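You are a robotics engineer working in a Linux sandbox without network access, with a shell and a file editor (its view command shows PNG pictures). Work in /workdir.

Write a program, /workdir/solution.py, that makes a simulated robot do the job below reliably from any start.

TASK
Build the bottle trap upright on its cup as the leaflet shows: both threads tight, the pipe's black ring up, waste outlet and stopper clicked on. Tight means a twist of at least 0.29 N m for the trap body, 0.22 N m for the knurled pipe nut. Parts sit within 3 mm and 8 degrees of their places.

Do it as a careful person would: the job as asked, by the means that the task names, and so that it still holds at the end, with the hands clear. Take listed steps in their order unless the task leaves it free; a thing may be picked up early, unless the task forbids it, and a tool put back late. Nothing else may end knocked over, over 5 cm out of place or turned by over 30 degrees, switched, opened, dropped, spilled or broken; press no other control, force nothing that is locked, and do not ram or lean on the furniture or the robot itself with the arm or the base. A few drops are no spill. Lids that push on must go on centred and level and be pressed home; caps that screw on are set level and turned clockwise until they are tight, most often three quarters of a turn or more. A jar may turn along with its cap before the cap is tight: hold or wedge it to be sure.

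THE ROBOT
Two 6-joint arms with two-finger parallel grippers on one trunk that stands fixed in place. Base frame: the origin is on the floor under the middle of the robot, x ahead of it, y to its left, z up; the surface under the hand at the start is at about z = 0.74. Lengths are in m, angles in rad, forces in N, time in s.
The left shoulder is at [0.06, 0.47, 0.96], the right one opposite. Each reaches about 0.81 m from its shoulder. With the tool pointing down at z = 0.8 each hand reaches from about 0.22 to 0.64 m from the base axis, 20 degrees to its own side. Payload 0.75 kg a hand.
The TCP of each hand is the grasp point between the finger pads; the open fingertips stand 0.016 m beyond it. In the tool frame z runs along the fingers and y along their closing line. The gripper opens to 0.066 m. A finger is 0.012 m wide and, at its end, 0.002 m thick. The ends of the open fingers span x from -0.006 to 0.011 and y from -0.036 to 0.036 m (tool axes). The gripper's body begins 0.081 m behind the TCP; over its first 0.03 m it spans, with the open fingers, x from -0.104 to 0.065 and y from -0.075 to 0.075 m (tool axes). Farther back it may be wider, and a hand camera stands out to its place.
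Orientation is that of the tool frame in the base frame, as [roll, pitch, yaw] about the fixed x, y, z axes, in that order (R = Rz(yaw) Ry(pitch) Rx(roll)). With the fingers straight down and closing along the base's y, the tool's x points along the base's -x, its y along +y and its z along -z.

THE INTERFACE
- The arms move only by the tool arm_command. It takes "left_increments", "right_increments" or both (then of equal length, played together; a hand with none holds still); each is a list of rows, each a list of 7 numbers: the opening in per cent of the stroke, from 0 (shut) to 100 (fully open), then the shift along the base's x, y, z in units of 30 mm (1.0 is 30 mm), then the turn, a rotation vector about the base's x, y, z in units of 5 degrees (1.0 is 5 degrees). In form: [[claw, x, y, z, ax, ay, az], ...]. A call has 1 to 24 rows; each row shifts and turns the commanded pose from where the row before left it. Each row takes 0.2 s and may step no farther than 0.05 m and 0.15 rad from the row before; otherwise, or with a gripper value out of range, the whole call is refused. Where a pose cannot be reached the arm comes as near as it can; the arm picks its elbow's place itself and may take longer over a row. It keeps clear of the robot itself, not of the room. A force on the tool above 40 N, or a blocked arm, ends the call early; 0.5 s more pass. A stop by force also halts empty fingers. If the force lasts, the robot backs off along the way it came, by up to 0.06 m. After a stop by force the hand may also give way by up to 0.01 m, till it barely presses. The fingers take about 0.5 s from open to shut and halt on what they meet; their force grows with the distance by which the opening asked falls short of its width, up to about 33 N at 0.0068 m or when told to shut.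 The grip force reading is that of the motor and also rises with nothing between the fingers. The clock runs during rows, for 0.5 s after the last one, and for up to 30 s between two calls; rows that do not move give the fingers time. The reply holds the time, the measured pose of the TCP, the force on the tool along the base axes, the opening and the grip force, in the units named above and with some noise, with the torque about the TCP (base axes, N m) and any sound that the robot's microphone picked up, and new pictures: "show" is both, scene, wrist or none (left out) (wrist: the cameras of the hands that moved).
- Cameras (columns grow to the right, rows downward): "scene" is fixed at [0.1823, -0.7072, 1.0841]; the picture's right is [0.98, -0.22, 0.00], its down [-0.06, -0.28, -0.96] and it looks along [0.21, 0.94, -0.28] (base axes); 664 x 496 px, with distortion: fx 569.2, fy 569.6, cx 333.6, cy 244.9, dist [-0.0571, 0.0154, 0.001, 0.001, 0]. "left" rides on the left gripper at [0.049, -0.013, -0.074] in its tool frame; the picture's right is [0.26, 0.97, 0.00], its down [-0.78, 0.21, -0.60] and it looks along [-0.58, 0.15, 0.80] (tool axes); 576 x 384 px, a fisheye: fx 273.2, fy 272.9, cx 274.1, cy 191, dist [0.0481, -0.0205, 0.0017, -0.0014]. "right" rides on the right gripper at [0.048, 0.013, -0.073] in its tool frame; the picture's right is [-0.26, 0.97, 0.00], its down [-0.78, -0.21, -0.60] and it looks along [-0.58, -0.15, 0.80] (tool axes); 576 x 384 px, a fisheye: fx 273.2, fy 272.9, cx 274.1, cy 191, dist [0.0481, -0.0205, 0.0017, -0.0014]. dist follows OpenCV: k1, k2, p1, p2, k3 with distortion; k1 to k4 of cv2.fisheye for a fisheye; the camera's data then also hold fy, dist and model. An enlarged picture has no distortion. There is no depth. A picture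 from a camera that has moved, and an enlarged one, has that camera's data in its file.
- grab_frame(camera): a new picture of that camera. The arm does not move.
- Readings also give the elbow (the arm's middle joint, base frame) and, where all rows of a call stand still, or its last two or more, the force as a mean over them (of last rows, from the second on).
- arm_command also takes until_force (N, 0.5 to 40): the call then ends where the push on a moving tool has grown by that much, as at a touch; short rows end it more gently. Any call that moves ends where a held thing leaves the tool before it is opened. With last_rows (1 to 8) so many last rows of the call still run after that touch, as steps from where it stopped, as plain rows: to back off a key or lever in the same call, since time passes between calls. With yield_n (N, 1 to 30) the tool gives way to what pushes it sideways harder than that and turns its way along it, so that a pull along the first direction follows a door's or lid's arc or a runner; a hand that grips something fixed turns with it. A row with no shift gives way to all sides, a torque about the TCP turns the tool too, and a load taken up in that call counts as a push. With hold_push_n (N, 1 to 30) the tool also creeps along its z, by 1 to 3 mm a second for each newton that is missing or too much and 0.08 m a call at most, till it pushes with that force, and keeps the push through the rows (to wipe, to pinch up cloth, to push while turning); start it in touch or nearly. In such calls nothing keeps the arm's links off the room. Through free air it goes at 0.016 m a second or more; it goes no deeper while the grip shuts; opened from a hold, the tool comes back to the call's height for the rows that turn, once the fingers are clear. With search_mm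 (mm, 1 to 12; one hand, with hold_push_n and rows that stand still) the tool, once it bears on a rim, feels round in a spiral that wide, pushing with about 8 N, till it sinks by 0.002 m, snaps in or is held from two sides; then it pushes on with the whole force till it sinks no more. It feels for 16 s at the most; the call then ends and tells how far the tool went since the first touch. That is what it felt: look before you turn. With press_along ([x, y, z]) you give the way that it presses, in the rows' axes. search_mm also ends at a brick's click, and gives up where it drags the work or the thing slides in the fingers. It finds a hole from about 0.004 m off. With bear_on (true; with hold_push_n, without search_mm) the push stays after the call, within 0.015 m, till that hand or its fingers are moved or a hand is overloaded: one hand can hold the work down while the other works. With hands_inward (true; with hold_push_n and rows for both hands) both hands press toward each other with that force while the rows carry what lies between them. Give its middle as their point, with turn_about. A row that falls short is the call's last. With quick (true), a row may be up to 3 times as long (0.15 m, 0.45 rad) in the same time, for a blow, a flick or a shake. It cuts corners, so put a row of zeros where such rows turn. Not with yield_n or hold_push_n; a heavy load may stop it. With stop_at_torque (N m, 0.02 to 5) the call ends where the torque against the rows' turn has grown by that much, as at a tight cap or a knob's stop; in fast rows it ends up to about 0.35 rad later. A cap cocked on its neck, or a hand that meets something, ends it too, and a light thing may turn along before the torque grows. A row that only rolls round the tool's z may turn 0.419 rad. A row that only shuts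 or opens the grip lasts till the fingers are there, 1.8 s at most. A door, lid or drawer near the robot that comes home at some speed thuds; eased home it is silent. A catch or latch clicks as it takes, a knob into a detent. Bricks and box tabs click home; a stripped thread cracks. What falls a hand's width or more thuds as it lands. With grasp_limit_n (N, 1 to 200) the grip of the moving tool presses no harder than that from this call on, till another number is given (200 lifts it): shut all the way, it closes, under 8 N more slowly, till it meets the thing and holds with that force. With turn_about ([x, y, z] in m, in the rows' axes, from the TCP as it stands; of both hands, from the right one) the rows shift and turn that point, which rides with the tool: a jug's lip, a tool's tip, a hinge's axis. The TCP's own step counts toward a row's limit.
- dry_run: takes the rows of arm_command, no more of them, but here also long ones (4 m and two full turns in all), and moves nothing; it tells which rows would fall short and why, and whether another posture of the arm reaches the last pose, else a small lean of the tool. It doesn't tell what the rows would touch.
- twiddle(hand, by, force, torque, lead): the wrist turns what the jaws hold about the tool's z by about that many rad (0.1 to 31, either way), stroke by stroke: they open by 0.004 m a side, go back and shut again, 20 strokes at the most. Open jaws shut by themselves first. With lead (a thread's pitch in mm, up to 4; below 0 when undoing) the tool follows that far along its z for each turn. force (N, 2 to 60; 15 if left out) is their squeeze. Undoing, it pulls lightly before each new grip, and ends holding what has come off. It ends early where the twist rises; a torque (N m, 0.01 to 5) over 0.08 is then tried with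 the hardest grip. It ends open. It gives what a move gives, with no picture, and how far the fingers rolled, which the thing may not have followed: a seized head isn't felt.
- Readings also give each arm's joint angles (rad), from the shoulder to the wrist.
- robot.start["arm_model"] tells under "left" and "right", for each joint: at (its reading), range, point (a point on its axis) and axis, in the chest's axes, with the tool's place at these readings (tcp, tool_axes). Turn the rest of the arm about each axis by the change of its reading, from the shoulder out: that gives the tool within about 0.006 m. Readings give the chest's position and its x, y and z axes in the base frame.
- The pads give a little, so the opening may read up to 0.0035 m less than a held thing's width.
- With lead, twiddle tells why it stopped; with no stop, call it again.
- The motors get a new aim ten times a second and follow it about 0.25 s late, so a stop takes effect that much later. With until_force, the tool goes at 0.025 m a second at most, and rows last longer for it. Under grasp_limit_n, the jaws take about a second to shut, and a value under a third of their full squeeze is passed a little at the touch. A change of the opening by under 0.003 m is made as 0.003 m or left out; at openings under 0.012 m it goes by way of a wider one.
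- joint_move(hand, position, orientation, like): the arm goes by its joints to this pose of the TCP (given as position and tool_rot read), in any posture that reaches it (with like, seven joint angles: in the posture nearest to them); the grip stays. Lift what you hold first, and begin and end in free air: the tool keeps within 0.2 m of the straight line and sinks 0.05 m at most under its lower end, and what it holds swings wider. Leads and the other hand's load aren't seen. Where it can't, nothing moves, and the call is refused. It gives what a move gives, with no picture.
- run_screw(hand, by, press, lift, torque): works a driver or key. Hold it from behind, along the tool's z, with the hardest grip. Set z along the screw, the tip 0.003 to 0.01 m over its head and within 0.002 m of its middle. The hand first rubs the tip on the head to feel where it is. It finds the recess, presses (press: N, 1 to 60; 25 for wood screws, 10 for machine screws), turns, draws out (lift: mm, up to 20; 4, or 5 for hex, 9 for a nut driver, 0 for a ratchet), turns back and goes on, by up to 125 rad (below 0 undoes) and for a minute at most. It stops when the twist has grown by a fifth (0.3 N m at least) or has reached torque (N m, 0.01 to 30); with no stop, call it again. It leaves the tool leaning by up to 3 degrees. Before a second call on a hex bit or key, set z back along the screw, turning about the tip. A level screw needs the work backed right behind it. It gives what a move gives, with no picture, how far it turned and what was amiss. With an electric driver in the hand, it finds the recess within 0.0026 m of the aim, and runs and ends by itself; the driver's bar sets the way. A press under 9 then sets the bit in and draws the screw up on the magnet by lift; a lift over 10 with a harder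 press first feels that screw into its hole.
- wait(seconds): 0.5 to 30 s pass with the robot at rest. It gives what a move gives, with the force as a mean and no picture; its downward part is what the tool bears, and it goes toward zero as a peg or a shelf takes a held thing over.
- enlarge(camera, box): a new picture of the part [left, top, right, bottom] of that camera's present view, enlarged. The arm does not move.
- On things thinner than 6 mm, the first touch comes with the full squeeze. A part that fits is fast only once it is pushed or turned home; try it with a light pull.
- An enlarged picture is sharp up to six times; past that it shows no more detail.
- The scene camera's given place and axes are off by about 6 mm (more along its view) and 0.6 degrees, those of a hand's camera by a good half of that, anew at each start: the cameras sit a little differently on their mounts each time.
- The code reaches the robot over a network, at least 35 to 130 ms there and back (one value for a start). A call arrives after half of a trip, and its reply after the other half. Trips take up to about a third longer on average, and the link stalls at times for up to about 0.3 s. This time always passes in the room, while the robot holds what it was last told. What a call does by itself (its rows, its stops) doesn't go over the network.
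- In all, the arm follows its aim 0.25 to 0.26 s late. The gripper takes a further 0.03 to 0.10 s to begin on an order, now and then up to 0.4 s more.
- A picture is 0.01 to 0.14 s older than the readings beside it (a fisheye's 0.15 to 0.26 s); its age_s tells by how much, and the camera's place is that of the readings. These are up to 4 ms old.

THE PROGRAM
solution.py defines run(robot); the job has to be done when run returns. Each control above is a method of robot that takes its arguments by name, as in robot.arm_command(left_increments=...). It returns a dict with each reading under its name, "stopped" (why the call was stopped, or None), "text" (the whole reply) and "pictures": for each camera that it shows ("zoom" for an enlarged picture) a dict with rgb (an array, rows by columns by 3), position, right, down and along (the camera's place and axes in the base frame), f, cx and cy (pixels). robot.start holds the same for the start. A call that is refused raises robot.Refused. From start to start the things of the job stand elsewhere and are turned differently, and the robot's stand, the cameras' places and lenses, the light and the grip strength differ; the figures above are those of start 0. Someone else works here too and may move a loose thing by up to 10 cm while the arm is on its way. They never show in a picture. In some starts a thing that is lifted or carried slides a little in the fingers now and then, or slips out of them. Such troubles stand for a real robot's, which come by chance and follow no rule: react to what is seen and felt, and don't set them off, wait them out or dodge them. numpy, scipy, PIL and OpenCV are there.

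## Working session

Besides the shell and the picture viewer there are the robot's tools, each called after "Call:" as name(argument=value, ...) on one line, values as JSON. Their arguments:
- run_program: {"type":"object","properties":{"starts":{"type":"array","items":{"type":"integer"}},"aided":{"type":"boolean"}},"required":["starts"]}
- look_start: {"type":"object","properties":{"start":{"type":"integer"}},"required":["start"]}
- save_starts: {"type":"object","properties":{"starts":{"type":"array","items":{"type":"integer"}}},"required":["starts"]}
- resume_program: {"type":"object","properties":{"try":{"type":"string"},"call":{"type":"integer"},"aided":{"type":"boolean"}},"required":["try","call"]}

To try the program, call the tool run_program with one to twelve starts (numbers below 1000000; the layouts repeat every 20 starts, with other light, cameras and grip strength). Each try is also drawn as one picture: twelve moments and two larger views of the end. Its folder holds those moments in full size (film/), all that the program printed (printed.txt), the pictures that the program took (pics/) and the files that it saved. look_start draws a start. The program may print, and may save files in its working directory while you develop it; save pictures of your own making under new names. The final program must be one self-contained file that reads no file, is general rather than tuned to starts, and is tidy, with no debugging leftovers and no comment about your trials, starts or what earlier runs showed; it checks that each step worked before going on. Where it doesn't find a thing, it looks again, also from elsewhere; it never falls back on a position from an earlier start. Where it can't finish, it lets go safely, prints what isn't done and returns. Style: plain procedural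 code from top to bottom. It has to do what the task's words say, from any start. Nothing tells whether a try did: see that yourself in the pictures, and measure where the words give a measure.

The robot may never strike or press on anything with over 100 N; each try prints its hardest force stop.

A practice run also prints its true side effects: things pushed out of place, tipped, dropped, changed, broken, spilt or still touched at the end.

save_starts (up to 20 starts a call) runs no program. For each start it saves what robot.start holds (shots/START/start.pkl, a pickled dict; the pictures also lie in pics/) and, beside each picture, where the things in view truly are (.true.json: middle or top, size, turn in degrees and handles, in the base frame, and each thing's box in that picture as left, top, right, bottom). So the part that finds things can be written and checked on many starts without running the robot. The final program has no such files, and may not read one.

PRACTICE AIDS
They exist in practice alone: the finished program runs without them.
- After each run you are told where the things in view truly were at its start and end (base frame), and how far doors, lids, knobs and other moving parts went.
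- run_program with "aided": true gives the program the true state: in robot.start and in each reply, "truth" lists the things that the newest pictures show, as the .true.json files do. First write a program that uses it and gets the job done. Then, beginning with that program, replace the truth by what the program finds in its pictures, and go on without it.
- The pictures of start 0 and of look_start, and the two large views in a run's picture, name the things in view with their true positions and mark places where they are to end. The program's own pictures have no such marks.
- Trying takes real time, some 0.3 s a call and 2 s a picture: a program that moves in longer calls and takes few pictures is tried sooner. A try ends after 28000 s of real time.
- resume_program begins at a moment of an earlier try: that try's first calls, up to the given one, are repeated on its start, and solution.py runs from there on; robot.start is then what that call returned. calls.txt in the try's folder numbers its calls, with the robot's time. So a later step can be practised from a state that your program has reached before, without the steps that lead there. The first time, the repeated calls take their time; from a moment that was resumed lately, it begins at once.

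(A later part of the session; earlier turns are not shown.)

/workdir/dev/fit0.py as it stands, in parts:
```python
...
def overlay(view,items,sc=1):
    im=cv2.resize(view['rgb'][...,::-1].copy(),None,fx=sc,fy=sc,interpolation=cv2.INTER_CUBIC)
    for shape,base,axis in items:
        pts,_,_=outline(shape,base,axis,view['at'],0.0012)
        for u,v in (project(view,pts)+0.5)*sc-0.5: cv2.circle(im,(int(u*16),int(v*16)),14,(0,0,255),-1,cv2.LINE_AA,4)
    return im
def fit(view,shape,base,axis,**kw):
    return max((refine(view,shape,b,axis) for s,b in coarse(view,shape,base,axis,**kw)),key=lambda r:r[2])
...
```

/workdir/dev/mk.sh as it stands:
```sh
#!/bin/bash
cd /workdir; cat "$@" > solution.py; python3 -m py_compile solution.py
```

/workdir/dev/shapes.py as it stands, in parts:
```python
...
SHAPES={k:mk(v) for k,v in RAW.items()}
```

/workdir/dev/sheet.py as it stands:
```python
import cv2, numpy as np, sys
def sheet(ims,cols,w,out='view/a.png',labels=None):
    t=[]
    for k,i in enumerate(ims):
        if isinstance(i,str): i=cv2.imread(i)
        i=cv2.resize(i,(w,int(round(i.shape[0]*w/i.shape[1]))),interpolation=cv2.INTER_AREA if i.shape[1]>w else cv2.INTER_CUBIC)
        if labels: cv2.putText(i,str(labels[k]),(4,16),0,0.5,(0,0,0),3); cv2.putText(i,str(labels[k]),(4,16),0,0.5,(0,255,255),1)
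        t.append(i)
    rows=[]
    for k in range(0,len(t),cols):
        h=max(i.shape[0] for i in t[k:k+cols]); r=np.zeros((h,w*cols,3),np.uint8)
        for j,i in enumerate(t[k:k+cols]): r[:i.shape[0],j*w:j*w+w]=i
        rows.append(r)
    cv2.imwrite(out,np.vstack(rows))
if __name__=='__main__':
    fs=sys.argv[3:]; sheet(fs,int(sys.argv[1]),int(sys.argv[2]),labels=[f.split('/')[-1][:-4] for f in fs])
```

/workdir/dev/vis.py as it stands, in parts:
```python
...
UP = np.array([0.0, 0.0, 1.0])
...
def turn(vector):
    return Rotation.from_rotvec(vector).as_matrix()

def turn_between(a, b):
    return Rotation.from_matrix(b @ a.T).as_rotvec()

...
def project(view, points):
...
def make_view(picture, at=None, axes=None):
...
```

```bash
cd /workdir
cat > dev/mot.py <<'E'
HANDS = ("left", "right")
state = {}
arms = {}

def call(name, **arguments):
    reply = getattr(state["robot"], name)(**arguments)
    if "left_position" in reply:
        state["reading"] = reply
    return reply

def read_pose(hand):
    reading = state["reading"]
    return np.array(reading[hand + "_position"]), Rotation.from_euler("xyz", reading[hand + "_tool_rot"]).as_matrix()

def read_joints(hand):
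    return np.delete(state["reading"][hand + "_joint angles"], 2)

def nearest_rotation(matrix):
    u, _, vt = np.linalg.svd(matrix)
    return u @ vt

def set_up_arm(hand):
    start = state["robot"].start
    model, chest = start["arm_model"][hand], np.array(start["chest position"])
    axes = np.delete(model["axis"], 2, 0)
    picture = start["pictures"][hand]
    tcp, tool = read_pose(hand)
    arms[hand] = {
        "home": np.delete(model["at"], 2), "range": np.delete(model["range"], 2, 0),
        "points": np.delete(model["point"], 2, 0) + chest, "axes": axes / np.linalg.norm(axes, axis=1)[:, None],
        "tcp": model["tcp"] + chest, "tool": nearest_rotation(np.transpose(model["tool_axes"])),
        "sag": np.array([2.0, 15.0, 8.0, 0.0, -2.0, 0.0]) / 1000, "friction": np.array([4.0, 17.0, 11.0, 8.0, 8.0, 5.0]) / 1000,
        "doubt": np.tile(np.diag([25e-6, 4e-6]), (6, 1, 1)), "opening": 0.066,
        "eye": tool.T @ (picture["position"] - tcp),
        "eye_axes": nearest_rotation(tool.T @ np.transpose([picture["right"], picture["down"], picture["along"]])),
    }

def forward(hand, q):
    """Tool position, tool axes and Jacobian at these joint angles."""
    arm = arms[hand]
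    rotation, shift, axes, points = np.eye(3), np.zeros(3), [], []
    for point, axis, step in zip(arm["points"], arm["axes"], Rotation.from_rotvec(arm["axes"] * (q - arm["home"])[:, None]).as_matrix()):
        axes.append(rotation @ axis)
        points.append(rotation @ point + shift)
        shift = shift + rotation @ (point - step @ point)
        rotation = rotation @ step
    tcp = rotation @ arm["tcp"] + shift
    return tcp, rotation @ arm["tool"], np.vstack([np.cross(axes, tcp - np.array(points)).T, np.transpose(axes)])

def inverse(hand, tcp, tool, q):
    q = np.array(q, float)
    for _ in range(40):
        at, axes, jacobian = forward(hand, q)
        error = np.r_[tcp - at, turn_between(axes, tool)]
        step = np.linalg.solve(jacobian.T @ jacobian + 1e-4 * np.eye(6), jacobian.T @ error)
        q += step * min(1, 0.4 / (np.abs(step).max() + 1e-12))
        if np.abs(step).max() < 2e-5:
            break
    return q

def anchor(hand, q):
    """Go to these joint angles by a joint move, which makes the commanded pose known."""
    tcp, tool, _ = forward(hand, q)
    call("joint_move", hand=hand, position=tcp.tolist(), orientation=Rotation.from_matrix(tool).as_euler("xyz").tolist(), like=np.insert(q, 2, 0).tolist())
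    arms[hand]["command"] = np.array(q)

def play(hand, commands, **options):
    """Send commanded joint angles as rows of tool increments."""
    arm = arms[hand]
    claw = float(np.clip(arm["opening"] / 0.066 * 100, 0, 100))
    rows, reached = [], []
    last = arm["command"]
    before = forward(hand, last)
    for command in commands:
        goal = forward(hand, command)
        count = int(max(np.linalg.norm(goal[0] - before[0]) / 0.04, np.linalg.norm(turn_between(before[1], goal[1])) / 0.13)) + 1
        for k in range(1, count + 1):
            reached.append(last + (command - last) * k / count)
            after = forward(hand, reached[-1])
            rows.append([claw, *((after[0] - before[0]) / 0.03).tolist(), *(np.degrees(turn_between(before[1], after[1])) / 5).tolist()])
            before = after
        last = command
    for first in range(0, len(rows), 24):
        reply = call("arm_command", **{hand + "_increments": rows[first:first + 24]}, **{"show": "none", **options})
        arm["command"] = reached[min(first + 24, len(rows)) - 1]
        if reply["stopped"]:
            break
    return reply

def follow(hand, path, least=0.001, learn=True, rest=1, **options):
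    """Lead the joints along a path, commanding each ahead by its friction and sag."""
    arm = arms[hand]
    begin = read_joints(hand)
    way, mark, commands = np.zeros(6), begin.copy(), []
    command = arm["command"]
    way = np.where(np.abs(path[0] - begin) > least, np.sign(path[0] - begin), 0)
    for k, q in enumerate(path):
        ahead = path[min(k + 1, len(path) - 1)]
        way = np.where(np.abs(ahead - mark) > least, np.sign(ahead - mark), way)
        mark = np.where(np.abs(ahead - mark) > least, q, mark)
        command = np.where(way != 0, q - arm["sag"] + way * arm["friction"], command)
        commands.append(command)
    reply = play(hand, commands + [command] * rest, **options)
    if learn and not reply["stopped"]:
        now = read_joints(hand)
        travel = np.abs(now - begin)[1:].max()
        for j in np.flatnonzero(way):
            arm["doubt"][j] += np.diag([2e-6 + (0.03 * travel) ** 2, 1e-6 + (0.01 * travel) ** 2])
            h = np.array([1, -way[j]])
            surprise = now[j] - command[j] - h @ [arm["sag"][j], arm["friction"][j]]
            gain = arm["doubt"][j] @ h / (h @ arm["doubt"][j] @ h + 1.5e-6)
            arm["sag"][j] += gain[0] * surprise
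            arm["friction"][j] = np.clip(arm["friction"][j] + gain[1] * surprise, 0.002, 0.04)
            arm["doubt"][j] -= np.outer(gain, h @ arm["doubt"][j])
    return reply

def pace(count):
    """Shares of a way that start and end gently."""
    share = np.arange(1, count + 1) / count
    return share * share * (3 - 2 * share)

def go_straight(hand, tcp, tool, speed=0.025, **options):
    q = read_joints(hand)
    at, axes, _ = forward(hand, q)
    rotation = turn_between(axes, tool)
    path = []
    for share in pace(int(1.5 * max(np.linalg.norm(tcp - at) / speed, np.linalg.norm(rotation) / 0.12)) + 2):
        q = inverse(hand, at + share * (tcp - at), turn(share * rotation) @ axes, q)
        path.append(q)
    return follow(hand, path, **options)

def settle(hand, tcp, tool, tolerance=0.0005, tries=5):
    for _ in range(tries):
        at, axes = read_pose(hand)
        q = read_joints(hand)
        error = np.r_[tcp - at, turn_between(axes, tool)]
        if np.linalg.norm(error[:3]) < tolerance and np.linalg.norm(error[3:]) < 16 * tolerance:
            return True
        jacobian = forward(hand, q)[2]
        weight = np.array([1, 1, 1, 0.06, 0.06, 0.06])
        a = jacobian * weight[:, None]
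        step = np.linalg.solve(a.T @ a + 0.03 ** 2 * np.eye(6), a.T @ (error * weight))
        follow(hand, [q + step], least=0.0006)
    return False
E
cat > dev/dbg.py <<'E'
import pickle
np.set_printoptions(precision=2, suppress=True, linewidth=200)
LOG=[]; _call=call
def call(name, **kw):
    r=_call(name, **kw)
    LOG.append(dict(name=name,tag=state.get('tag'),kw=kw,r={k:v for k,v in r.items()},last={k:v for k,v in state['reading'].items() if k not in('pictures','truth')}))
    if r['stopped']: print('STOP',len(LOG),r['stopped'])
    return r
def save(): pickle.dump(LOG,open('log.pkl','wb'))
def init(robot):
    state.update(robot=robot,reading=robot.start)
    for h in HANDS: set_up_arm(h)
def toolR(az,tilt=0.,roll=0.):
    return turn([0,0,az])@turn([0,-tilt,0])@np.diag([-1.,1,-1])@turn([0,0,roll])
def azim(h,p): s=arms[h]['points'][1]; return math.atan2(p[1]-s[1],p[0]-s[0])
def rep(h,tag,p,R):
    a,A=read_pose(h); r=state['reading']
    print(f"{len(LOG):3d} t={r['t']:.1f} {tag:10s} e={(a-p)*1e3} w={np.degrees(turn_between(R,A))} sag={np.round(arms[h]['sag']*1e3)} fr={np.round(arms[h]['friction']*1e3)} F={r[h+'_force']}")
def zoom_at(h,P,rad,pad=15):
    p,R=read_pose(h); v=dict(state['robot'].start['pictures'][h]); v['at']=p+R@arms[h]['eye']; v['axes']=R@arms[h]['eye_axes']
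    u,w=project(v,np.array(P)); half=min(190,max(48,273*rad/np.linalg.norm(v['at']-P)+pad))
    u=np.clip(u,half,576-half); w=np.clip(w,half,384-half)
    return call('enlarge',camera=h,box=[int(u-half),int(w-half),int(u+half),int(w+half)])
def truth(r=None): return {t['name']:t for t in (r or state['robot'].start)['truth']}
E
cat > dev/e3.py <<'E'
def run(robot):
    init(robot); T=truth(); rng=np.random.default_rng(0)
    for h in HANDS: anchor(h,read_joints(h))
    pk=np.array([0.3,-0.35,1.0]); go_straight('right',pk,toolR(azim('right',pk)))
    h='left'
    for g in (0.066,0.04,0.02,0.0):
        arms[h]['opening']=g; state['tag']='fingers'
        play(h,[arms[h]['command']]*5); print(state['reading']['left_finger_gap'])
        call('enlarge',camera=h,box=[150,70,410,330]); call('grab_frame',camera=h)
    arms[h]['opening']=0.066
    c=np.array(T['trap cup']['centre']); p=c+[0,0,0.12]; R=toolR(azim(h,c),0.3)
    go_straight(h,p,R); r=call('grab_frame',camera=h); c=np.array(truth(r)['trap cup']['centre']); print(c)
    for tilt in (0.0,0.65):
        p0=c+[0,0,0.075]; R=toolR(azim(h,c),tilt)
        go_straight(h,p0,R); rep(h,'go',p0,R)
        for k in range(20):
            d=rng.normal(size=3)*[0.003,0.003,0.003] if k%2 else np.zeros(3)
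            if k in (10,11,14,15): d=np.array([0,0,0.025 if k%2 else -0.015])
            p=p0+d; go_straight(h,p,R,speed=0.008); rep(h,'go',p,R); n=len(LOG)
            ok=settle(h,p,R); rep(h,f'  settle{len(LOG)-n}',p,R)
            state['tag']=f'cup{tilt}'; zoom_at(h,c,0.04); state['tag']=None
    save()
E
dev/mk.sh dev/vis.py dev/mot.py dev/dbg.py dev/e3.py
```

```text
(no output)
```

Call:
run_program(starts=[3], aided=true)

```text
start 3: the program ran to its end; ended at 243 s after 271 calls; force stops 0; side effects: none; picture: runs/005_start3/film.png
truly, at the start (base frame, m): trap cup middle [0.379, 0.116, 0.77], turned -109.0 degrees; cup seal middle [0.289, 0.32, 0.755], turned -95.0 degrees; inlet pipe middle [0.465, -0.056, 0.795], turned -90.0 degrees; pipe washer middle [0.347, 0.395, 0.756], turned -95.0 degrees; hair sieve middle [0.38, -0.056, 0.762], turned -90.0 degrees; trap body middle [0.453, 0.356, 0.783], turned -95.0 degrees; knurled pipe nut middle [0.295, -0.056, 0.755], turned -90.0 degrees; waste outlet middle [0.419, -0.141, 0.765], turned -90.0 degrees; mushroom stopper middle [0.324, -0.141, 0.755], turned -90.0 degrees; brown waste tray middle [0.375, -0.096, 0.745], turned -90.0 degrees; brown trap tray middle [0.378, 0.352, 0.746], turned -95.0 degrees; bottle trap leaflet middle [0.655, 0.131, 0.873], turned -94.0 degrees
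truly, at the end (base frame, m): trap cup middle [0.379, 0.116, 0.77], turned -109.0 degrees; cup seal middle [0.289, 0.32, 0.755], turned -95.0 degrees; inlet pipe middle [0.465, -0.056, 0.795], turned -90.0 degrees; pipe washer middle [0.347, 0.395, 0.756], turned -95.0 degrees; hair sieve middle [0.38, -0.056, 0.762], turned -90.0 degrees; trap body middle [0.453, 0.356, 0.783], turned -95.0 degrees; knurled pipe nut middle [0.295, -0.056, 0.755], turned -90.0 degrees; waste outlet middle [0.419, -0.141, 0.765], turned -90.0 degrees; mushroom stopper middle [0.324, -0.141, 0.755], turned -90.0 degrees; brown waste tray middle [0.375, -0.096, 0.745], turned -90.0 degrees; brown trap tray middle [0.378, 0.352, 0.746], turned -95.0 degrees; bottle trap leaflet middle [0.655, 0.131, 0.873], turned -94.0 degrees
.0]
216 t=193.3   settle5  e=[-0.6 -0.1  0.6] w=[-0.56  0.7   0.68] sag=[ -0.  15.   9. -23.   8.  11.] fr=[ 3. 12.  6.  5.  2. 11.] F=[-2.3, 2.1, -0.3]
218 t=195.3 go         e=[ 1.1 -1.4  0.8] w=[-0.7   0.26  0.57] sag=[-1. 16.  6. -4.  6.  3.] fr=[ 3. 12.  7. 10.  2. 13.] F=[0.3, 0.4, 1.5]
223 t=200.2   settle5  e=[ 0.4  0.7 -0.2] w=[ 0.15 -0.08 -0.23] sag=[ 1. 17.  6. -3.  6. -2.] fr=[ 3. 12.  5. 18.  2.  2.] F=[-0.9, 0.8, 1.9]
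225 t=201.5 go         e=[-0.   -0.05 -0.27] w=[-0.67  0.47  0.86] sag=[ -1.  17.   6.  23.   4. -15.] fr=[ 2. 12.  5. 11.  3.  2.] F=[-1.0, -1.2, -2.8]
230 t=206.2   settle5  e=[-0.6  -0.05 -0.17] w=[-0.78  1.    1.49] sag=[-0. 17.  6. 10.  5. -7.] fr=[ 2. 12.  4. 14.  2.  2.] F=[-2.1, 1.9, 1.1]
232 t=208.0 go         e=[0.9 0.2 1.7] w=[ 0.42 -0.39 -0.61] sag=[ -1.  16.   4.  16.  10. -24.] fr=[ 2. 13.  5. 15.  4.  5.] F=[0.4, 0.2, 1.6]
237 t=212.7   settle5  e=[ 1.2 -0.2  0.6] w=[-1.04  0.68  1.75] sag=[  0.  15.   4. -12.   5.  24.] fr=[ 3. 13.  4. 26.  2.  2.] F=[3.3, -3.8, -2.6]
239 t=215.3 go         e=[-2.  -0.4 -1.1] w=[-0.31  0.68  0.25] sag=[ 1. 15.  6. 15.  8.  8.] fr=[ 3. 13.  5. 21.  2.  2.] F=[0.8, -0.8, -3.8]
244 t=220.0   settle5  e=[ 0.3  1.5 -1.1] w=[-0.15  0.84  0.65] sag=[-0. 16.  6. 12.  7. -8.] fr=[ 2. 13.  4. 12.  2.  2.] F=[-2.3, 2.8, 1.2]
246 t=222.0 go         e=[ 1.2 -1.2  1.1] w=[ 0.49 -0.64 -0.61] sag=[  2.  17.   1. -28.  10.  22.] fr=[ 2. 13.  6.  2.  4.  2.] F=[-0.4, -0.6, 1.6]
249 t=224.9   settle3  e=[ 0.1  0.1 -0.4] w=[ 0.15 -0.08  0.17] sag=[  2.  17.   2. -29.   8.  19.] fr=[ 2. 13.  6.  6.  2.  4.] F=[-1.9, 3.1, 1.0]
251 t=226.1 go         e=[0.97 0.81 1.01] w=[-0.4   0.35  0.84] sag=[  1.  17.   1. -26.   9.  24.] fr=[ 3. 13.  6.  5.  3.  7.] F=[2.9, -4.1, -1.2]
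256 t=230.8   settle5  e=[ 0.77 -0.09  0.71] w=[ 0.12 -0.66 -0.55] sag=[  1.  16.   3. -12.   3.  12.] fr=[ 2. 13.  6.  2.  3. 20.] F=[-0.9, 0.6, 1.3]
258 t=231.9 go         e=[-1.9  1.7 -0.9] w=[ 0.85 -0.45 -0.65] sag=[  3.  16.   6. -46.   4.  37.] fr=[ 3. 13.  7. 24.  3. 30.] F=[-2.6, 2.1, 1.5]
263 t=236.8   settle5  e=[ 0.6 -0.7 -0.2] w=[-0.79  0.18  0.85] sag=[  1.  17.   4. -16.   5.  23.] fr=[ 4. 11.  6.  2.  2. 20.] F=[0.5, 0.4, 1.5]
265 t=238.0 go         e=[-0.09 -0.65  0.19] w=[ 0.42 -0.57 -1.19] sag=[ 2. 18.  2. -4.  5. -4.] fr=[ 4. 11.  6.  8.  2.  7.] F=[-1.6, 2.5, 0.6]
270 t=242.8   settle5  e=[-0.49  0.15 -0.01] w=[-0.13  0.23  0.59] sag=[  2.  15.   5. -50.   6.  56.] fr=[ 4. 12.  7. 14.  3.  2.] F=[-1.5, 3.3, 1.9]
```

```bash
cd /workdir; cut -c1-170 runs/005_start3/printed.txt | head -60
```

```text
0.0661
0.0399
0.0201
0.0
[0.38 0.12 0.77]
 18 t=17.6 go         e=[1.7 0.3 3.3] w=[ 0.04 -0.47 -0.81] sag=[ 1. 19. 11. -3. -2. -3.] fr=[ 4. 17.  9.  5.  6.  5.] F=[-3.2, 4.0, 0.8]
 19 t=18.7 go         e=[-0.9 -1.  -0.7] w=[0.03 0.23 0.27] sag=[ 1. 21. 10. -1. -1. -1.] fr=[ 4. 16. 10.  4.  7.  3.] F=[0.6, 0.1, 2.0]
 22 t=21.5   settle3  e=[0.  0.  0.1] w=[0.19 0.05 0.39] sag=[ 2. 21.  6. -3.  3.  4.] fr=[ 4. 15.  7.  4.  3.  2.] F=[0.3, -0.6, 1.5]
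 24 t=22.7 go         e=[-0.78  0.8  -1.62] w=[0.24 0.34 0.39] sag=[ 2. 22.  6. -2.  3.  6.] fr=[ 4. 16.  7.  4.  3.  3.] F=[1.9, -1.9, -1.9]
 29 t=27.4   settle5  e=[-2.68  1.   -0.72] w=[ 0.08  0.51 -0.01] sag=[ 2. 19. 12.  1. -0. -1.] fr=[ 4. 14.  4.  2.  2.  3.] F=[-3.3, 3.8, -0.2]
 31 t=28.6 go         e=[-0.2  0.4 -0.1] w=[ 0.19  0.14 -0.01] sag=[ 2. 20. 11.  1.  2. -1.] fr=[ 4. 14.  3.  2.  4.  4.] F=[-2.4, 4.1, 1.0]
 31 t=28.6   settle0  e=[-0.2  0.4 -0.1] w=[ 0.19  0.14 -0.01] sag=[ 2. 20. 11.  1.  2. -1.] fr=[ 4. 14.  3.  2.  4.  4.] F=[-2.4, 4.1, 1.0]
 33 t=29.8 go         e=[ 0.49  0.61 -0.18] w=[-0.02  0.03 -0.01] sag=[ 2. 20. 11.  1.  1. -2.] fr=[ 4. 14.  3.  2.  4.  4.] F=[-3.4, 4.0, 1.1]
 35 t=31.7   settle2  e=[-0.11 -0.19 -0.18] w=[-0.02  0.03 -0.01] sag=[ 1. 20. 11.  1.  1. -2.] fr=[ 4. 14.  3.  2.  4.  4.] F=[-1.7, 3.0, 0.3]
 37 t=32.9 go         e=[ 3.  -0.6  1.2] w=[-0.2  -0.21  0.1 ] sag=[-1. 22.  7.  1.  1. -3.] fr=[ 3. 15.  6.  2.  4.  3.] F=[3.5, -3.9, -1.0]
 42 t=37.6   settle5  e=[ 0.2  0.3 -0.8] w=[-0.14  0.15  0.1 ] sag=[-2. 20.  7.  2. -2. -2.] fr=[ 3. 15.  4.  2.  3.  3.] F=[1.6, -0.5, 1.2]
 44 t=38.8 go         e=[-0.61  1.26 -0.59] w=[ 0.43 -0.05  0.1 ] sag=[-2. 20.  8. -1. -1.  0.] fr=[ 3. 15.  5.  2.  3.  4.] F=[-1.9, 1.1, 1.0]
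 49 t=43.5   settle5  e=[ 0.29 -0.94 -0.59] w=[ 0.05 -0.23 -0.19] sag=[-1. 17. 10.  1. -1. -0.] fr=[ 3. 14.  6.  2.  2.  4.] F=[-0.8, 1.8, 1.1]
 51 t=44.9 go         e=[-1.6  0.5 -1.3] w=[0.35 0.04 0.27] sag=[ 0. 18. 12. -1. -2.  3.] fr=[ 2. 15.  4.  3.  3.  2.] F=[1.5, -2.6, -1.5]
 55 t=48.6   settle4  e=[ 0.   0.1 -0.2] w=[ 0.19  0.14 -0.01] sag=[-1. 19.  9. -2.  1.  0.] fr=[ 3. 14.  3.  3.  4.  2.] F=[0.7, 0.7, -2.7]
 57 t=49.8 go         e=[-0.   -1.43  0.18] w=[ 0.19  0.14 -0.01] sag=[ 0. 22.  5. -2.  5.  1.] fr=[ 2. 15.  5.  3.  5.  2.] F=[3.9, -3.5, -1.5]
 62 t=54.5   settle5  e=[ 0.4   0.87 -1.22] w=[ 0.02  0.14 -0.01] sag=[ 0. 22.  6. -1.  2.  2.] fr=[ 2. 15.  7.  4.  5.  2.] F=[-3.9, 3.9, -0.1]
 64 t=55.7 go         e=[-0.2 -0.1  1. ] w=[0.11 0.22 0.1 ] sag=[ 1. 22.  5. -0.  5.  2.] fr=[ 2. 15.  7.  4.  4.  2.] F=[-4.3, 4.9, -0.1]
 69 t=60.4   settle5  e=[0.4 0.5 0.2] w=[ 0.06 -0.07 -0.24] sag=[ 0. 22.  4.  1.  1.  2.] fr=[ 3. 15.  4.  2.  2.  2.] F=[1.8, -0.1, 2.1]
 71 t=61.8 go         e=[0.08 0.66 1.74] w=[-0.06  0.07 -0.19] sag=[-0. 21.  4.  2.  3. -2.] fr=[ 3. 15.  4.  2.  3.  5.] F=[2.7, -4.1, -1.1]
 72 t=62.8   settle1  e=[-0.02  0.36  0.34] w=[-0.15 -0.01  0.16] sag=[-1. 19.  6.  2.  1.  0.] fr=[ 3. 16.  5.  2.  2.  4.] F=[-2.0, 1.5, 0.9]
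 74 t=64.3 go         e=[ 0.4  1.1 -1.6] w=[ 0.27  0.12 -0.01] sag=[-2. 22.  5.  0.  2.  0.] fr=[ 3. 15.  5.  2.  2.  4.] F=[-3.3, 3.8, 1.3]
 79 t=69.0   settle5  e=[-0.5  0.5 -0.7] w=[ 0.15  0.26 -0.13] sag=[-0. 19.  8.  1.  2. -2.] fr=[ 3. 15.  3.  3.  3.  5.] F=[-3.0, 3.3, 0.4]
 81 t=71.6 go         e=[ 0.5  0.1 -0.5] w=[-0.08 -0.34 -0.01] sag=[ 0. 18. 12. -1. -4. -0.] fr=[ 3. 14.  4.  3.  4.  4.] F=[2.2, -1.9, -2.1]
 85 t=75.4   settle4  e=[-0.1 -0.3  0.2] w=[0.15 0.09 0.1 ] sag=[ 1. 18. 13. -0.  1. -0.] fr=[ 3. 14.  5.  2.  2.  4.] F=[2.3, -1.7, -1.6]
 87 t=77.4 go         e=[ 2.4 -0.9  2.5] w=[ 0.06 -0.07  0.1 ] sag=[ 1. 20.  5. -0.  8. -0.] fr=[ 3. 13. 11.  2.  5.  4.] F=[0.5, -0.6, 1.4]
 92 t=82.1   settle5  e=[ 0.7 -1.9  1.4] w=[-0.02 -0.14 -0.01] sag=[-1. 21. 10. -0.  7. -1.] fr=[ 3. 11.  8.  2.  5.  5.] F=[-3.8, 3.8, 0.0]
 94 t=83.3 go         e=[ 1.27 -1.43 -0.71] w=[-0.27 -0.12 -0.01] sag=[-1. 23.  8.  1.  3. -3.] fr=[ 4. 12. 10.  2.  2.  4.] F=[4.3, -4.4, -0.7]
 99 t=88.0   settle5  e=[-0.43  0.77 -0.11] w=[0.15 0.01 0.16] sag=[ 1. 20. 10.  1. -0.  1.] fr=[ 4. 13.  5.  2.  2.  6.] F=[-3.8, 3.9, 0.3]
101 t=89.6 go         e=[-0.3 -0.3  1.8] w=[ 0.06 -0.07  0.27] sag=[ 2. 19.  9. -0.  3.  5.] fr=[ 3. 14.  6.  3.  4.  3.] F=[0.2, -0.6, 2.1]
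106 t=94.3   settle5  e=[ 0.4  0.7 -1.8] w=[0.15 0.01 0.16] sag=[ 0. 19.  9.  2.  4.  2.] fr=[ 4. 15.  2.  2.  2.  2.] F=[-3.5, 4.1, 0.5]
108 t=96.9 go         e=[-0.7  0.3 -0.9] w=[ 0.35  0.04 -0.24] sag=[ 2. 21.  9.  0.  6.  2.] fr=[ 3. 15.  2.  3.  2.  2.] F=[0.1, -1.4, -3.2]
113 t=101.6   settle5  e=[ 0.2 -1.   1.4] w=[-0.36 -0.2  -0.13] sag=[-0. 19. 10.  1.  1. -0.] fr=[ 2. 13.  3.  2.  2.  3.] F=[3.4, -2.6, -1.2]
115 t=103.6 go         e=[ 1.4 -1.2  2.1] w=[-0.25 -0.5  -0.01] sag=[-0. 16.  8. -2.  0.  2.] fr=[ 2. 14.  4.  2.  2.  2.] F=[0.7, -0.2, 1.4]
118 t=106.4   settle3  e=[ 0.2  0.2 -0.4] w=[-0.06  0.07 -0.01] sag=[-2. 19.  9.  0. -2.  0.] fr=[ 2. 14.  4.  2.  2.  3.] F=[1.9, -2.1, -1.8]
120 t=107.6 go         e=[-0.41  1.32 -0.47] w=[ 0.07  0.09 -0.01] sag=[-1. 18. 11.  0. -2. -0.] fr=[ 2. 15.  5.  2.  2.  2.] F=[-3.5, 4.1, 0.1]
125 t=112.3   settle5  e=[-0.21  0.42 -1.27] w=[ 0.2   0.21 -0.01] sag=[-1. 21. 10.  0. -1. -0.] fr=[ 3. 13.  2.  2.  3.  2.] F=[-3.8, 3.6, 1.0]
127 t=113.5 go         e=[ 1.2 -1.3  0.2] w=[-0.02 -0.14 -0.07] sag=[-0. 23.  5.  0.  0.  0.] fr=[ 2. 14.  6.  2.  4.  2.] F=[2.3, -3.8, -2.2]
129 t=115.3   settle2  e=[ 0.2 -0.1  0.1] w=[-0.19 -0.14 -0.01] sag=[ 0. 21.  7.  0. -2. -1.] fr=[ 3. 14.  5.  2.  2.  2.] F=[1.3, -0.9, 1.7]
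131 t=116.5 go         e=[-0.53  0.77  0.04] w=[-0.02  0.03 -0.01] sag=[-0. 20.  9.  0. -2. -2.] fr=[ 3. 13.  4.  2.  2.  2.] F=[4.1, -3.9, -0.8]
136 t=121.2   settle5  e=[ 0.27  0.47 -0.16] w=[ 0.1   0.06 -0.01] sag=[-1. 20.  8.  0. -2. -3.] fr=[ 3. 14.  5.  2.  3.  2.] F=[4.7, -4.3, -1.4]
138 t=124.0 go         e=[ 0.7 -0.1  3.2] w=[0.06 0.02 0.  ] sag=[-2. 13.  3. -3.  9. -1.] fr=[ 3. 13.  5.  3.  4.  2.] F=[3.6, -4.4, -2.8]
139 t=125.2 go         e=[-1.3 -0.1 -0.8] w=[-0.07  0.16  0.03] sag=[-1. 14.  4. -6.  8.  5.] fr=[ 2. 12.  5.  4.  3.  5.] F=[-0.1, -1.0, 0.8]
144 t=129.9   settle5  e=[ 1.1 -1.   2. ] w=[ 0.21 -0.76 -0.67] sag=[  1.  15.   5. -13.   7.  10.] fr=[ 3. 13.  6. 11.  3.  2.] F=[0.0, -1.5, -3.7]
146 t=131.1 go         e=[ 0.03 -0.27  0.18] w=[-0.17 -0.25 -0.3 ] sag=[ 1. 15.  6. -3.  4. -3.] fr=[ 3. 13.  5. 16.  2. 11.] F=[2.7, -3.4, -1.8]
146 t=131.1   settle0  e=[ 0.03 -0.27  0.18] w=[-0.17 -0.25 -0.3 ] sag=[ 1. 15.  6. -3.  4. -3.] fr=[ 3. 13.  5. 16.  2. 11.] F=[2.7, -3.4, -1.8]
148 t=132.3 go         e=[-0.6  0.8 -1.1] w=[-0.37  0.32  0.59] sag=[ 2. 15.  9. -2.  0.  2.] fr=[ 3. 13.  7. 15.  4. 15.] F=[-2.6, 2.9, 0.2]
153 t=137.0   settle5  e=[-1.   0.8  0.2] w=[ 0.39 -0.36 -0.81] sag=[ 1. 16.  9.  1.  7. -7.] fr=[ 4. 12.  7. 19.  2.  2.] F=[2.6, -3.9, -3.6]
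155 t=138.2 go         e=[ 0.78 -0.14  1.43] w=[-1.1   0.5   1.13] sag=[ -2.  16.  10.  46.   3. -36.] fr=[ 3. 12.  7.  4.  3.  2.] F=[0.6, -0.2, -3.0]
160 t=142.8   settle5  e=[ 1.88 -1.14  1.63] w=[ 0.38 -0.97 -1.38] sag=[ -1.  15.   7.  28.   2. -40.] fr=[ 2. 13.  5. 17.  3.  2.] F=[3.1, -3.9, -2.2]
162 t=144.0 go         e=[ 1.2 -0.1 -0.7] w=[ 0.37 -0.32  0.07] sag=[  1.  17.   3. -42.   4.  25.] fr=[ 2. 12.  6.  6.  3.  2.] F=[0.5, 0.7, 1.3]
167 t=148.9   settle5  e=[-0.2  1.5 -1.1] w=[-0.36  0.89  1.6 ] sag=[ 0. 16.  5. -8.  3. 15.] fr=[ 3. 13.  6.  2.  2. 15.] F=[-2.2, 2.1, 0.9]
169 t=150.1 go         e=[-0.14  0.79  0.15] w=[ 0.51 -0.5  -0.85] sag=[ -0.  15.   6. -17.   3.  14.] fr=[ 3. 12.  5.  6.  2. 14.] F=[3.6, -3.0, -3.5]
174 t=154.9   settle5  e=[ 0.16  1.29 -0.85] w=[-0.21  0.15  0.37] sag=[ -1.  15.   9. -17.   0.  20.] fr=[ 3. 12.  4.  7.  3.  2.] F=[2.4, -3.2, -3.6]
176 t=156.1 go         e=[-1.8  0.4 -0.8] w=[0.12 0.21 0.22] sag=[  1.  14.  11. -34.   0.  40.] fr=[ 4. 13.  5. 15.  3. 16.] F=[-2.9, 2.9, 0.4]
```

```bash
cd /workdir && cat > dev/a3.py <<'E'
import sys; sys.path.insert(0,'dev')
from fit0 import *
exec(open('dev/mot.py').read())
L=pickle.load(open('runs/005_start3/log.pkl','rb'))
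class R: start=pickle.load(open('shots/3/start.pkl','rb'))
state.update(robot=R,reading=R.start)
for h in HANDS: set_up_arm(h)
# replay commanded pose
h='left'; prev=None; out=[]
for i,l in enumerate(L):
    if l['name']=='joint_move' and l['kw']['hand']==h:
        p=np.array(l['kw']['position']); A=Rotation.from_euler('xyz',l['kw']['orientation']).as_matrix()
    if l['name']=='arm_command' and h+'_increments' in l['kw']:
        for r in l['kw'][h+'_increments']: p=p+np.array(r[1:4])*0.03; A=turn(np.radians(np.array(r[4:])*5))@A
        state['reading']=l['last']; q=read_joints(h); qc=inverse(h,p,A,q); qp=inverse(h,*read_pose(h),q)
        if prev is not None and 20<i<80: print(i,'dcmd',np.round((qc-prev[1])*1e3,1),'dq',np.round((q-prev[0])*1e3,0),'dqp',np.round((qp-prev[2])*1e3,1),'e',np.round((q-qc)*1e3,0))
        prev=(q,qc,qp)
ims=[];out=[]
for i,l in enumerate(L):
    if l['name']=='enlarge' and l['tag'].startswith('cup'):
        v=make_view(l['r']['pictures']['zoom']); b0=np.array([0.379,0.116,0.74])
        b,a,q=fit(v,SHAPES['cup'],b0,UP); print(i,l['tag'],(b+0.06*a-b0-[0,0,0.06])*1e3,np.degrees(a[:2]),round(q,2))
        ims.append(overlay(v,[(SHAPES['cup'],b,a)])); out.append(('cup',l['r']['pictures']['zoom'],b,a))
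pickle.dump(out,open('dev/fits005.pkl','wb'))
f=[l['r']['pictures']['zoom']['rgb'][...,::-1] for l in L if l['name']=='enlarge' and l['tag']=='fingers']
f=[(255*(i/255.)**0.6).astype(np.uint8) for i in f]
sheet([ims[0],ims[20],f[0],f[1],f[2],f[3]],3,576)
E
python3 dev/a3.py
```

```text
21 dcmd [-7.7  1.1 17.  10.7 -8.6  9. ] dq [ 0.  2.  4.  3. -4.  7.] dqp [-1.   0.6  6.   4.5 -5.6  8. ] e [ 6.  7. -1. -7.  6.  3.]
23 dcmd [ -0.  -33.6   0.    1.8  -0.  -10.7] dq [-2. -2.  2.  4.  2. -4.] dqp [-1.3  0.4 -1.4  3.6  5.  -2.9] e [ 4. 38.  1. -5.  8. 10.]
24 dcmd [  6.3  -2.5 -12.9  -9.    0.1  -3.4] dq [  0.  -3.  -2.  -2.  -7. -12.] dqp [ -0.1  -5.1   1.3  -2.5 -10.2 -10.9] e [-3. 38. 12.  2.  1.  1.]
25 dcmd [-0.  31.9 -0.   8.8  6.4  5.2] dq [0. 3. 0. 3. 7. 0.] dqp [-0.4  4.4 -2.2  4.6  8.9 -3.5] e [-3.  9. 12. -4.  1. -4.]
26 dcmd [  0.  -31.4   0.   -7.8  -3.7   5.3] dq [ 0. -7.  0. -3. -9.  9.] dqp [ 0.5 -6.9 -0.4 -4.5 -8.7 11.5] e [-3. 33. 12.  1. -4. -1.]
27 dcmd [ 0.6 28.7 15.6  0.   4.4 -6.2] dq [ 2.  0. 14. -3.  0. -3.] dqp [-0.2 -0.2 14.8 -1.3 -0.7 -6.6] e [-1.  5. 10. -2. -8.  3.]
28 dcmd [ -0.    1.5 -12.9   4.4   1.1   7.3] dq [ 0.  2. -7.  8.  9.  0.] dqp [ 1.1  2.1 -6.7  8.1  9.6  1.5] e [-1.  5. 16.  2. -0. -5.]
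30 dcmd [-0.   3.7 -2.2 -6.6 -9.7  1.7] dq [ 0.  5. -5. -5. -3.  1.] dqp [-0.5  4.9 -3.9 -6.7 -4.   2.6] e [-1.  6. 13.  3.  6. -5.]
32 dcmd [ 1.4  1.6 -6.9 -0.   9.5  2.7] dq [ 0.  2. -6.  0.  0.  2.] dqp [-0.   1.2 -5.9  1.1  0.7 -0.5] e [-3.  7. 14.  3. -3. -6.]
33 dcmd [ 1.3 -0.   0.   0.  -0.   1.2] dq [0. 0. 0. 0. 0. 0.] dqp [ 0.1  0.5 -1.3 -0.   0.8  0.1] e [-4.  7. 14.  3. -3. -7.]
34 dcmd [ 1.1  0.  -0.  -0.   0.   1. ] dq [2. 0. 0. 0. 0. 2.] dqp [ 1.9  0.1  0.2  0.  -0.3  1.9] e [-3.  7. 14.  3. -3. -6.]
36 dcmd [-10.8 -30.7  14.4  -0.  -13.6 -10.7] dq [-6.  0.  0.  0. -6. -5.] dqp [-5.6 -0.5 -0.2 -1.1 -4.3 -3.1] e [ 2. 37. -0.  3.  5. -0.]
37 dcmd [ 8.7 -1.2  6.1  4.8  8.7  7. ] dq [ 6. -4.  9.  0.  2.  5.] dqp [ 6.  -3.   9.4 -0.2 -1.5  6.1] e [-1. 35.  3. -1. -2. -3.]
38 dcmd [-5.4 -0.   0.  -0.  -0.  -5.9] dq [0. 0. 0. 0. 0. 0.] dqp [-0.4 -0.  -0.3  0.   2.3 -0.4] e [ 5. 35.  3. -1. -2.  3.]
39 dcmd [-1.3 28.9 -0.  -0.  -8.8 -2.1] dq [-6.  0.  2.  0. -9. -5.] dqp [-4.3 -0.3  2.5  0.2 -9.2 -5.4] e [-0.  6.  5. -1. -2.  1.]
40 dcmd [ 4.7 -0.  -9.7  0.6  6.1  5.1] dq [ 0.  2. -4.  0.  7.  0.] dqp [-0.1  1.  -3.2 -0.2  5.3  1. ] e [-5.  8. 10. -2. -1. -5.]
41 dcmd [2.1 0.  9.4 0.6 2.7 0. ] dq [ 2.  0.  2.  3. -1.  0.] dqp [ 0.2  0.8  1.9  4.7 -0.7 -1.9] e [-5.  8.  3.  0. -5. -5.]
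43 dcmd [-14.9   5.6  -9.5  -6.3  -7.7 -13.5] dq [-9.  3.  2. -8.  0. -4.] dqp [ -6.3   3.8   0.3 -10.4   0.8  -1.5] e [ 1.  5. 14. -1.  3.  5.]
44 dcmd [-0.7 -0.  -2.   5.5 -2.1 -2.8] dq [ 0.  0.  0.  7. -6. -5.] dqp [-2.2  0.6 -0.8  8.1 -4.8 -8. ] e [ 2.  5. 16.  0. -1.  3.]
45 dcmd [  0.  -30.8  -0.3  -3.6   5.    7.9] dq [-1. -5. -2.  0.  4.  0.] dqp [-0.6 -5.9  1.3  0.1  0.7 -0.6] e [ 1. 31. 15.  4. -2. -5.]
46 dcmd [ 6.4 30.8 -1.9 -0.8  0.   1.3] dq [ 1.  0.  0. -2.  3.  2.] dqp [ 2.6  0.6 -1.  -2.5  4.4  3.8] e [-5.  0. 16.  3.  1. -4.]
47 dcmd [-7.3  3.9 -1.3 -0.  -3.  -8.3] dq [-1.  7. -2.  0.  0.  0.] dqp [-2.9  5.4 -1.8  1.3 -0.6 -1.5] e [ 1.  3. 16.  3.  4.  4.]
48 dcmd [ 7.8 -0.  -0.7  0.  -1.1 -0. ] dq [ 3.  2. -1. -3. -5.  0.] dqp [ 4.   1.8 -2.2 -4.7 -4.7  1.1] e [-3.  5. 15. -0. -0.  4.]
50 dcmd [  8.5 -34.4  14.2   4.1   9.5  17.6] dq [11. -7.  7.  0.  5. 17.] dqp [11.  -6.6  6.5  0.1  7.1 18.9] e [-1. 33.  8. -4. -5.  3.]
51 dcmd [ -5.6  -0.8 -10.9   1.2  -6.4  -8.5] dq [ 0. -2. -6.  1.  0. -2.] dqp [-1.1 -0.7 -5.6  2.2 -0.8 -4.1] e [ 5. 31. 13. -5.  2. 10.]
52 dcmd [-1.4  0.   7.2 -0.   0.  -3. ] dq [ -4.   0.   0.   5.   0. -15.] dqp [ -3.6  -1.3   2.    3.6  -2.7 -14.2] e [ 2. 31.  6.  0.  2. -2.]
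53 dcmd [ 4.7 29.7  0.4 -0.   7.9  5.4] dq [ 0.  4.  2. -1.  4.  7.] dqp [-0.6  3.   0.7 -0.   5.3  5.5] e [-3.  6.  7. -1. -2. -1.]
54 dcmd [  1.5 -27.7  -7.4  -3.8  -5.8   2.4] dq [ 0.  0. -3. -2.  2.  1.] dqp [ 1.9  0.8 -4.4 -2.2  2.6  2.9] e [-4. 33. 12.  1.  6. -2.]
56 dcmd [ 9.4 -6.6 13.4  0.  -6.6  9.6] dq [12. -2.  0.  0.  0. 11.] dqp [10.7 -0.7 -0.5  0.1  1.3 10.7] e [-1. 38. -2.  1. 12. -1.]
57 dcmd [-6.2 -1.9  4.8 -0.  -1.7 -4.9] dq [-2. -2.  3.  0. -7.  0.] dqp [-2.2 -2.9  4.8 -0.3 -7.9 -2. ] e [ 3. 38. -3.  1.  7.  4.]
58 dcmd [-0.  -1.4  3.3  0.   9.  -0. ] dq [-1. -3.  5.  0.  0. -2.] dqp [-1.2 -3.   5.3  0.  -0.3 -1.2] e [ 2. 36. -2.  1. -2.  2.]
59 dcmd [ 4.9 -0.   0.   6.6 -0.   4. ] dq [3. 0. 2. 0. 0. 2.] dqp [ 3.  -1.1  2.8  0.  -1.6  3. ] e [-0. 36.  0. -5. -2.  0.]
60 dcmd [ -5.1  31.  -11.7  -0.    0.   -5.2] dq [-2.  0.  0.  2. -2. -2.] dqp [-0.7  0.2 -0.1  2.4 -2.2 -1.8] e [ 3.  5. 12. -3. -4.  3.]
61 dcmd [-1.5  0.6 -1.2 -6.1 -0.5  0. ] dq [-3.  3.  0.  0.  0. -2.] dqp [-3.7  3.3 -1.4  0.   2.1 -3.7] e [ 1.  8. 13.  3. -3.  1.]
63 dcmd [-6.6  0.  -7.2 -1.7  3.7 -8.1] dq [ -5.   0. -10.   0.  10.  -5.] dqp [ -6.3   2.4 -12.1  -0.   11.7  -4.2] e [ 3.  8. 11.  4.  3.  5.]
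64 dcmd [ -0.    1.3  14.9  -1.  -10.9  -0.6] dq [  0.   2.   7.   0. -12.  -2.] dqp [ -0.1  -0.1   8.8   0.  -13.7  -2.1] e [3. 8. 3. 5. 2. 3.]
65 dcmd [ -0.  -30.5 -11.1  -0.8   5.4   4.3] dq [ 0. -2. -6. -5.  7.  0.] dqp [-0.2 -1.3 -4.  -3.6  6.3 -0.5] e [ 3. 37.  8.  1.  3. -1.]
66 dcmd [-0.  29.7 -0.   8.2 -2.7  1.5] dq [ -2.   0.   0.   6. -10.   2.] dqp [ -0.3   0.5  -0.5   5.8 -11.    2. ] e [ 1.  7.  8. -1. -4. -1.]
67 dcmd [  0.  -30.5   8.8  -6.7   6.6  -4.9] dq [ 0.  0.  0. -3. 12.  0.] dqp [-0.1 -0.2  0.3 -3.4 12.9  0.5] e [ 1. 38. -1.  3.  2.  4.]
68 dcmd [ 3.4 30.9 -0.   0.  -3.6 -0. ] dq [ 0.  0.  2. -2. -2. -5.] dqp [ 0.3 -0.2  0.8 -2.5 -2.6 -4.6] e [-2.  7.  1.  1.  3. -1.]
70 dcmd [ 13.1 -36.5  26.7   4.2 -20.2  16. ] dq [ 12.  -8.  26.   4. -16.   8.] dqp [ 10.8 -10.   26.1   3.6 -16.1  10.2] e [-3. 35.  0.  1.  7. -9.]
71 dcmd [ 0.9 33.  -9.  -0.  -2.   2.4] dq [ 0.  0.  2.  0. -8.  9.] dqp [ 0.6  1.5  2.6 -0.  -6.1  6.6] e [-4.  2. 11.  1.  1. -2.]
73 dcmd [-17.3  32.2 -15.1  -5.  -15.7 -18.8] dq [-12.  38. -16.  -5. -13. -12.] dqp [-12.3  37.3 -17.1  -3.6 -13.1 -13.5] e [ 1.  8. 10.  1.  4.  5.]
74 dcmd [  6.7 -32.1   0.    4.3  -0.6   8.8] dq [ 4. -2. -2.  1. -1.  0.] dqp [ 3.8 -0.5 -1.  -1.1 -1.5  4.3] e [-2. 38.  8. -3.  4. -4.]
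75 dcmd [ -5.2  -2.9   9.5   1.6   0.  -10.5] dq [ 0. -9.  7.  0. -7.  0.] dqp [-0.1 -8.8  8.   1.1 -8.2 -0.7] e [ 3. 32.  6. -4. -3.  6.]
76 dcmd [-1.5 29.7 -8.1  0.5  1.  -1.3] dq [-2.  0.  0.  2. -2. -5.] dqp [-2.7 -0.3  1.   2.3 -2.6 -4.8] e [ 3.  2. 14. -3. -6.  3.]
77 dcmd [-0.   3.1 -2.5  0.   4.8  8.4] dq [-2.  6. -3.  3.  9.  0.] dqp [-0.6  5.  -4.2  3.6  8.2 -1.4] e [ 1.  5. 13.  0. -2. -6.]
78 dcmd [ 3.7 -0.  -1.7 -4.2  1.8  1.6] dq [ 0.  3. -4.  0.  5.  0.] dqp [ 0.6  2.6 -3.6 -2.3  6.  -0.3] e [-3.  8. 11.  5.  1. -7.]
22 cup0.0 [ 1.65 -3.8  -0.09] [-2.1   2.03] 0.67
29 cup0.0 [ 1.84 -4.37 -0.33] [-2.12  2.07] 0.66
31 cup0.0 [ 1.77 -4.18 -0.09] [-2.15  2.06] 0.67
35 cup0.0 [ 1.92 -3.93  0.24] [-2.09  1.96] 0.67
42 cup0.0 [ 1.65 -4.02 -0.04] [-2.12  2.03] 0.66
49 cup0.0 [ 1.83 -4.14 -0.01] [-2.07  2.01] 0.65
55 cup0.0 [ 1.79 -3.97  0.16] [-2.13  2.02] 0.66
62 cup0.0 [ 1.77 -3.99  0.06] [-2.19  2.03] 0.67
69 cup0.0 [ 1.99 -3.97  0.13] [-2.12  2.05] 0.67
72 cup0.0 [ 1.47 -4.11 -0.1 ] [-2.26  2.04] 0.67
79 cup0.0 [ 1.23 -3.43 -0.61] [-2.17  1.94] 0.65
85 cup0.0 [ 2.47 -4.74  0.94] [-2.01  1.94] 0.68
92 cup0.0 [ 1.96 -4.05  0.05] [-2.1   2.01] 0.67
99 cup0.0 [ 2.09 -3.72  0.04] [-2.11  2.06] 0.65
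106 cup0.0 [ 1.52 -3.73 -0.75] [-2.21  2.03] 0.66
113 cup0.0 [ 2.62 -4.91  1.84] [-2.11  2.04] 0.68
118 cup0.0 [ 1.78 -4.24  0.22] [-2.16  2.03] 0.66
125 cup0.0 [ 2.05 -3.88 -0.41] [-2.11  2.03] 0.65
129 cup0.0 [ 1.89 -4.01 -0.05] [-2.14  2.06] 0.67
136 cup0.0 [ 1.69 -4.23  0.18] [-2.19  2.02] 0.67
144 cup0.65 [ 3.56 -2.26  3.92] [-2.2  1.2] 0.63
146 cup0.65 [ 3.84 -2.2   3.47] [-2.78  1.11] 0.61
153 cup0.65 [ 3.78 -2.18  3.68] [-2.8   1.08] 0.61
160 cup0.65 [ 3.25 -2.49  3.95] [-2.15  1.23] 0.62
167 cup0.65 [ 3.39 -2.06  2.87] [-4.45  1.57] 0.55
174 cup0.65 [ 3.74 -1.74  3.65] [-2.45  0.98] 0.63
181 cup0.65 [ 3.74 -2.46  2.55] [-4.14  1.17] 0.55
188 cup0.65 [ 2.8  -1.    3.26] [-5.28  3.03] 0.55
195 cup0.65 [ 3.4  -2.18  2.74] [-4.45  1.61] 0.55
202 cup0.65 [ 3.64 -1.87  2.65] [-4.61  1.57] 0.56
209 cup0.65 [ 3.83 -1.62  2.87] [-2.98  1.07] 0.64
216 cup0.65 [ 3.47 -1.4   3.97] [-5.09  3.15] 0.58
223 cup0.65 [ 3.21 -1.74  2.81] [-4.16  1.9 ] 0.55
230 cup0.65 [ 3.91 -1.9   2.5 ] [-4.58  1.59] 0.54
237 cup0.65 [ 4.35 -1.19  2.87] [-2.78  1.27] 0.63
244 cup0.65 [ 3.17 -1.46  3.76] [-4.98  3.32] 0.58
249 cup0.65 [ 3.61 -2.11  2.99] [-2.3  1.1] 0.63
256 cup0.65 [ 4.12 -1.89  3.37] [-2.78  1.08] 0.61
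263 cup0.65 [ 3.48 -2.18  2.75] [-4.65  1.52] 0.55
270 cup0.65 [ 3.36 -2.35  2.73] [-4.56  1.56] 0.54
```

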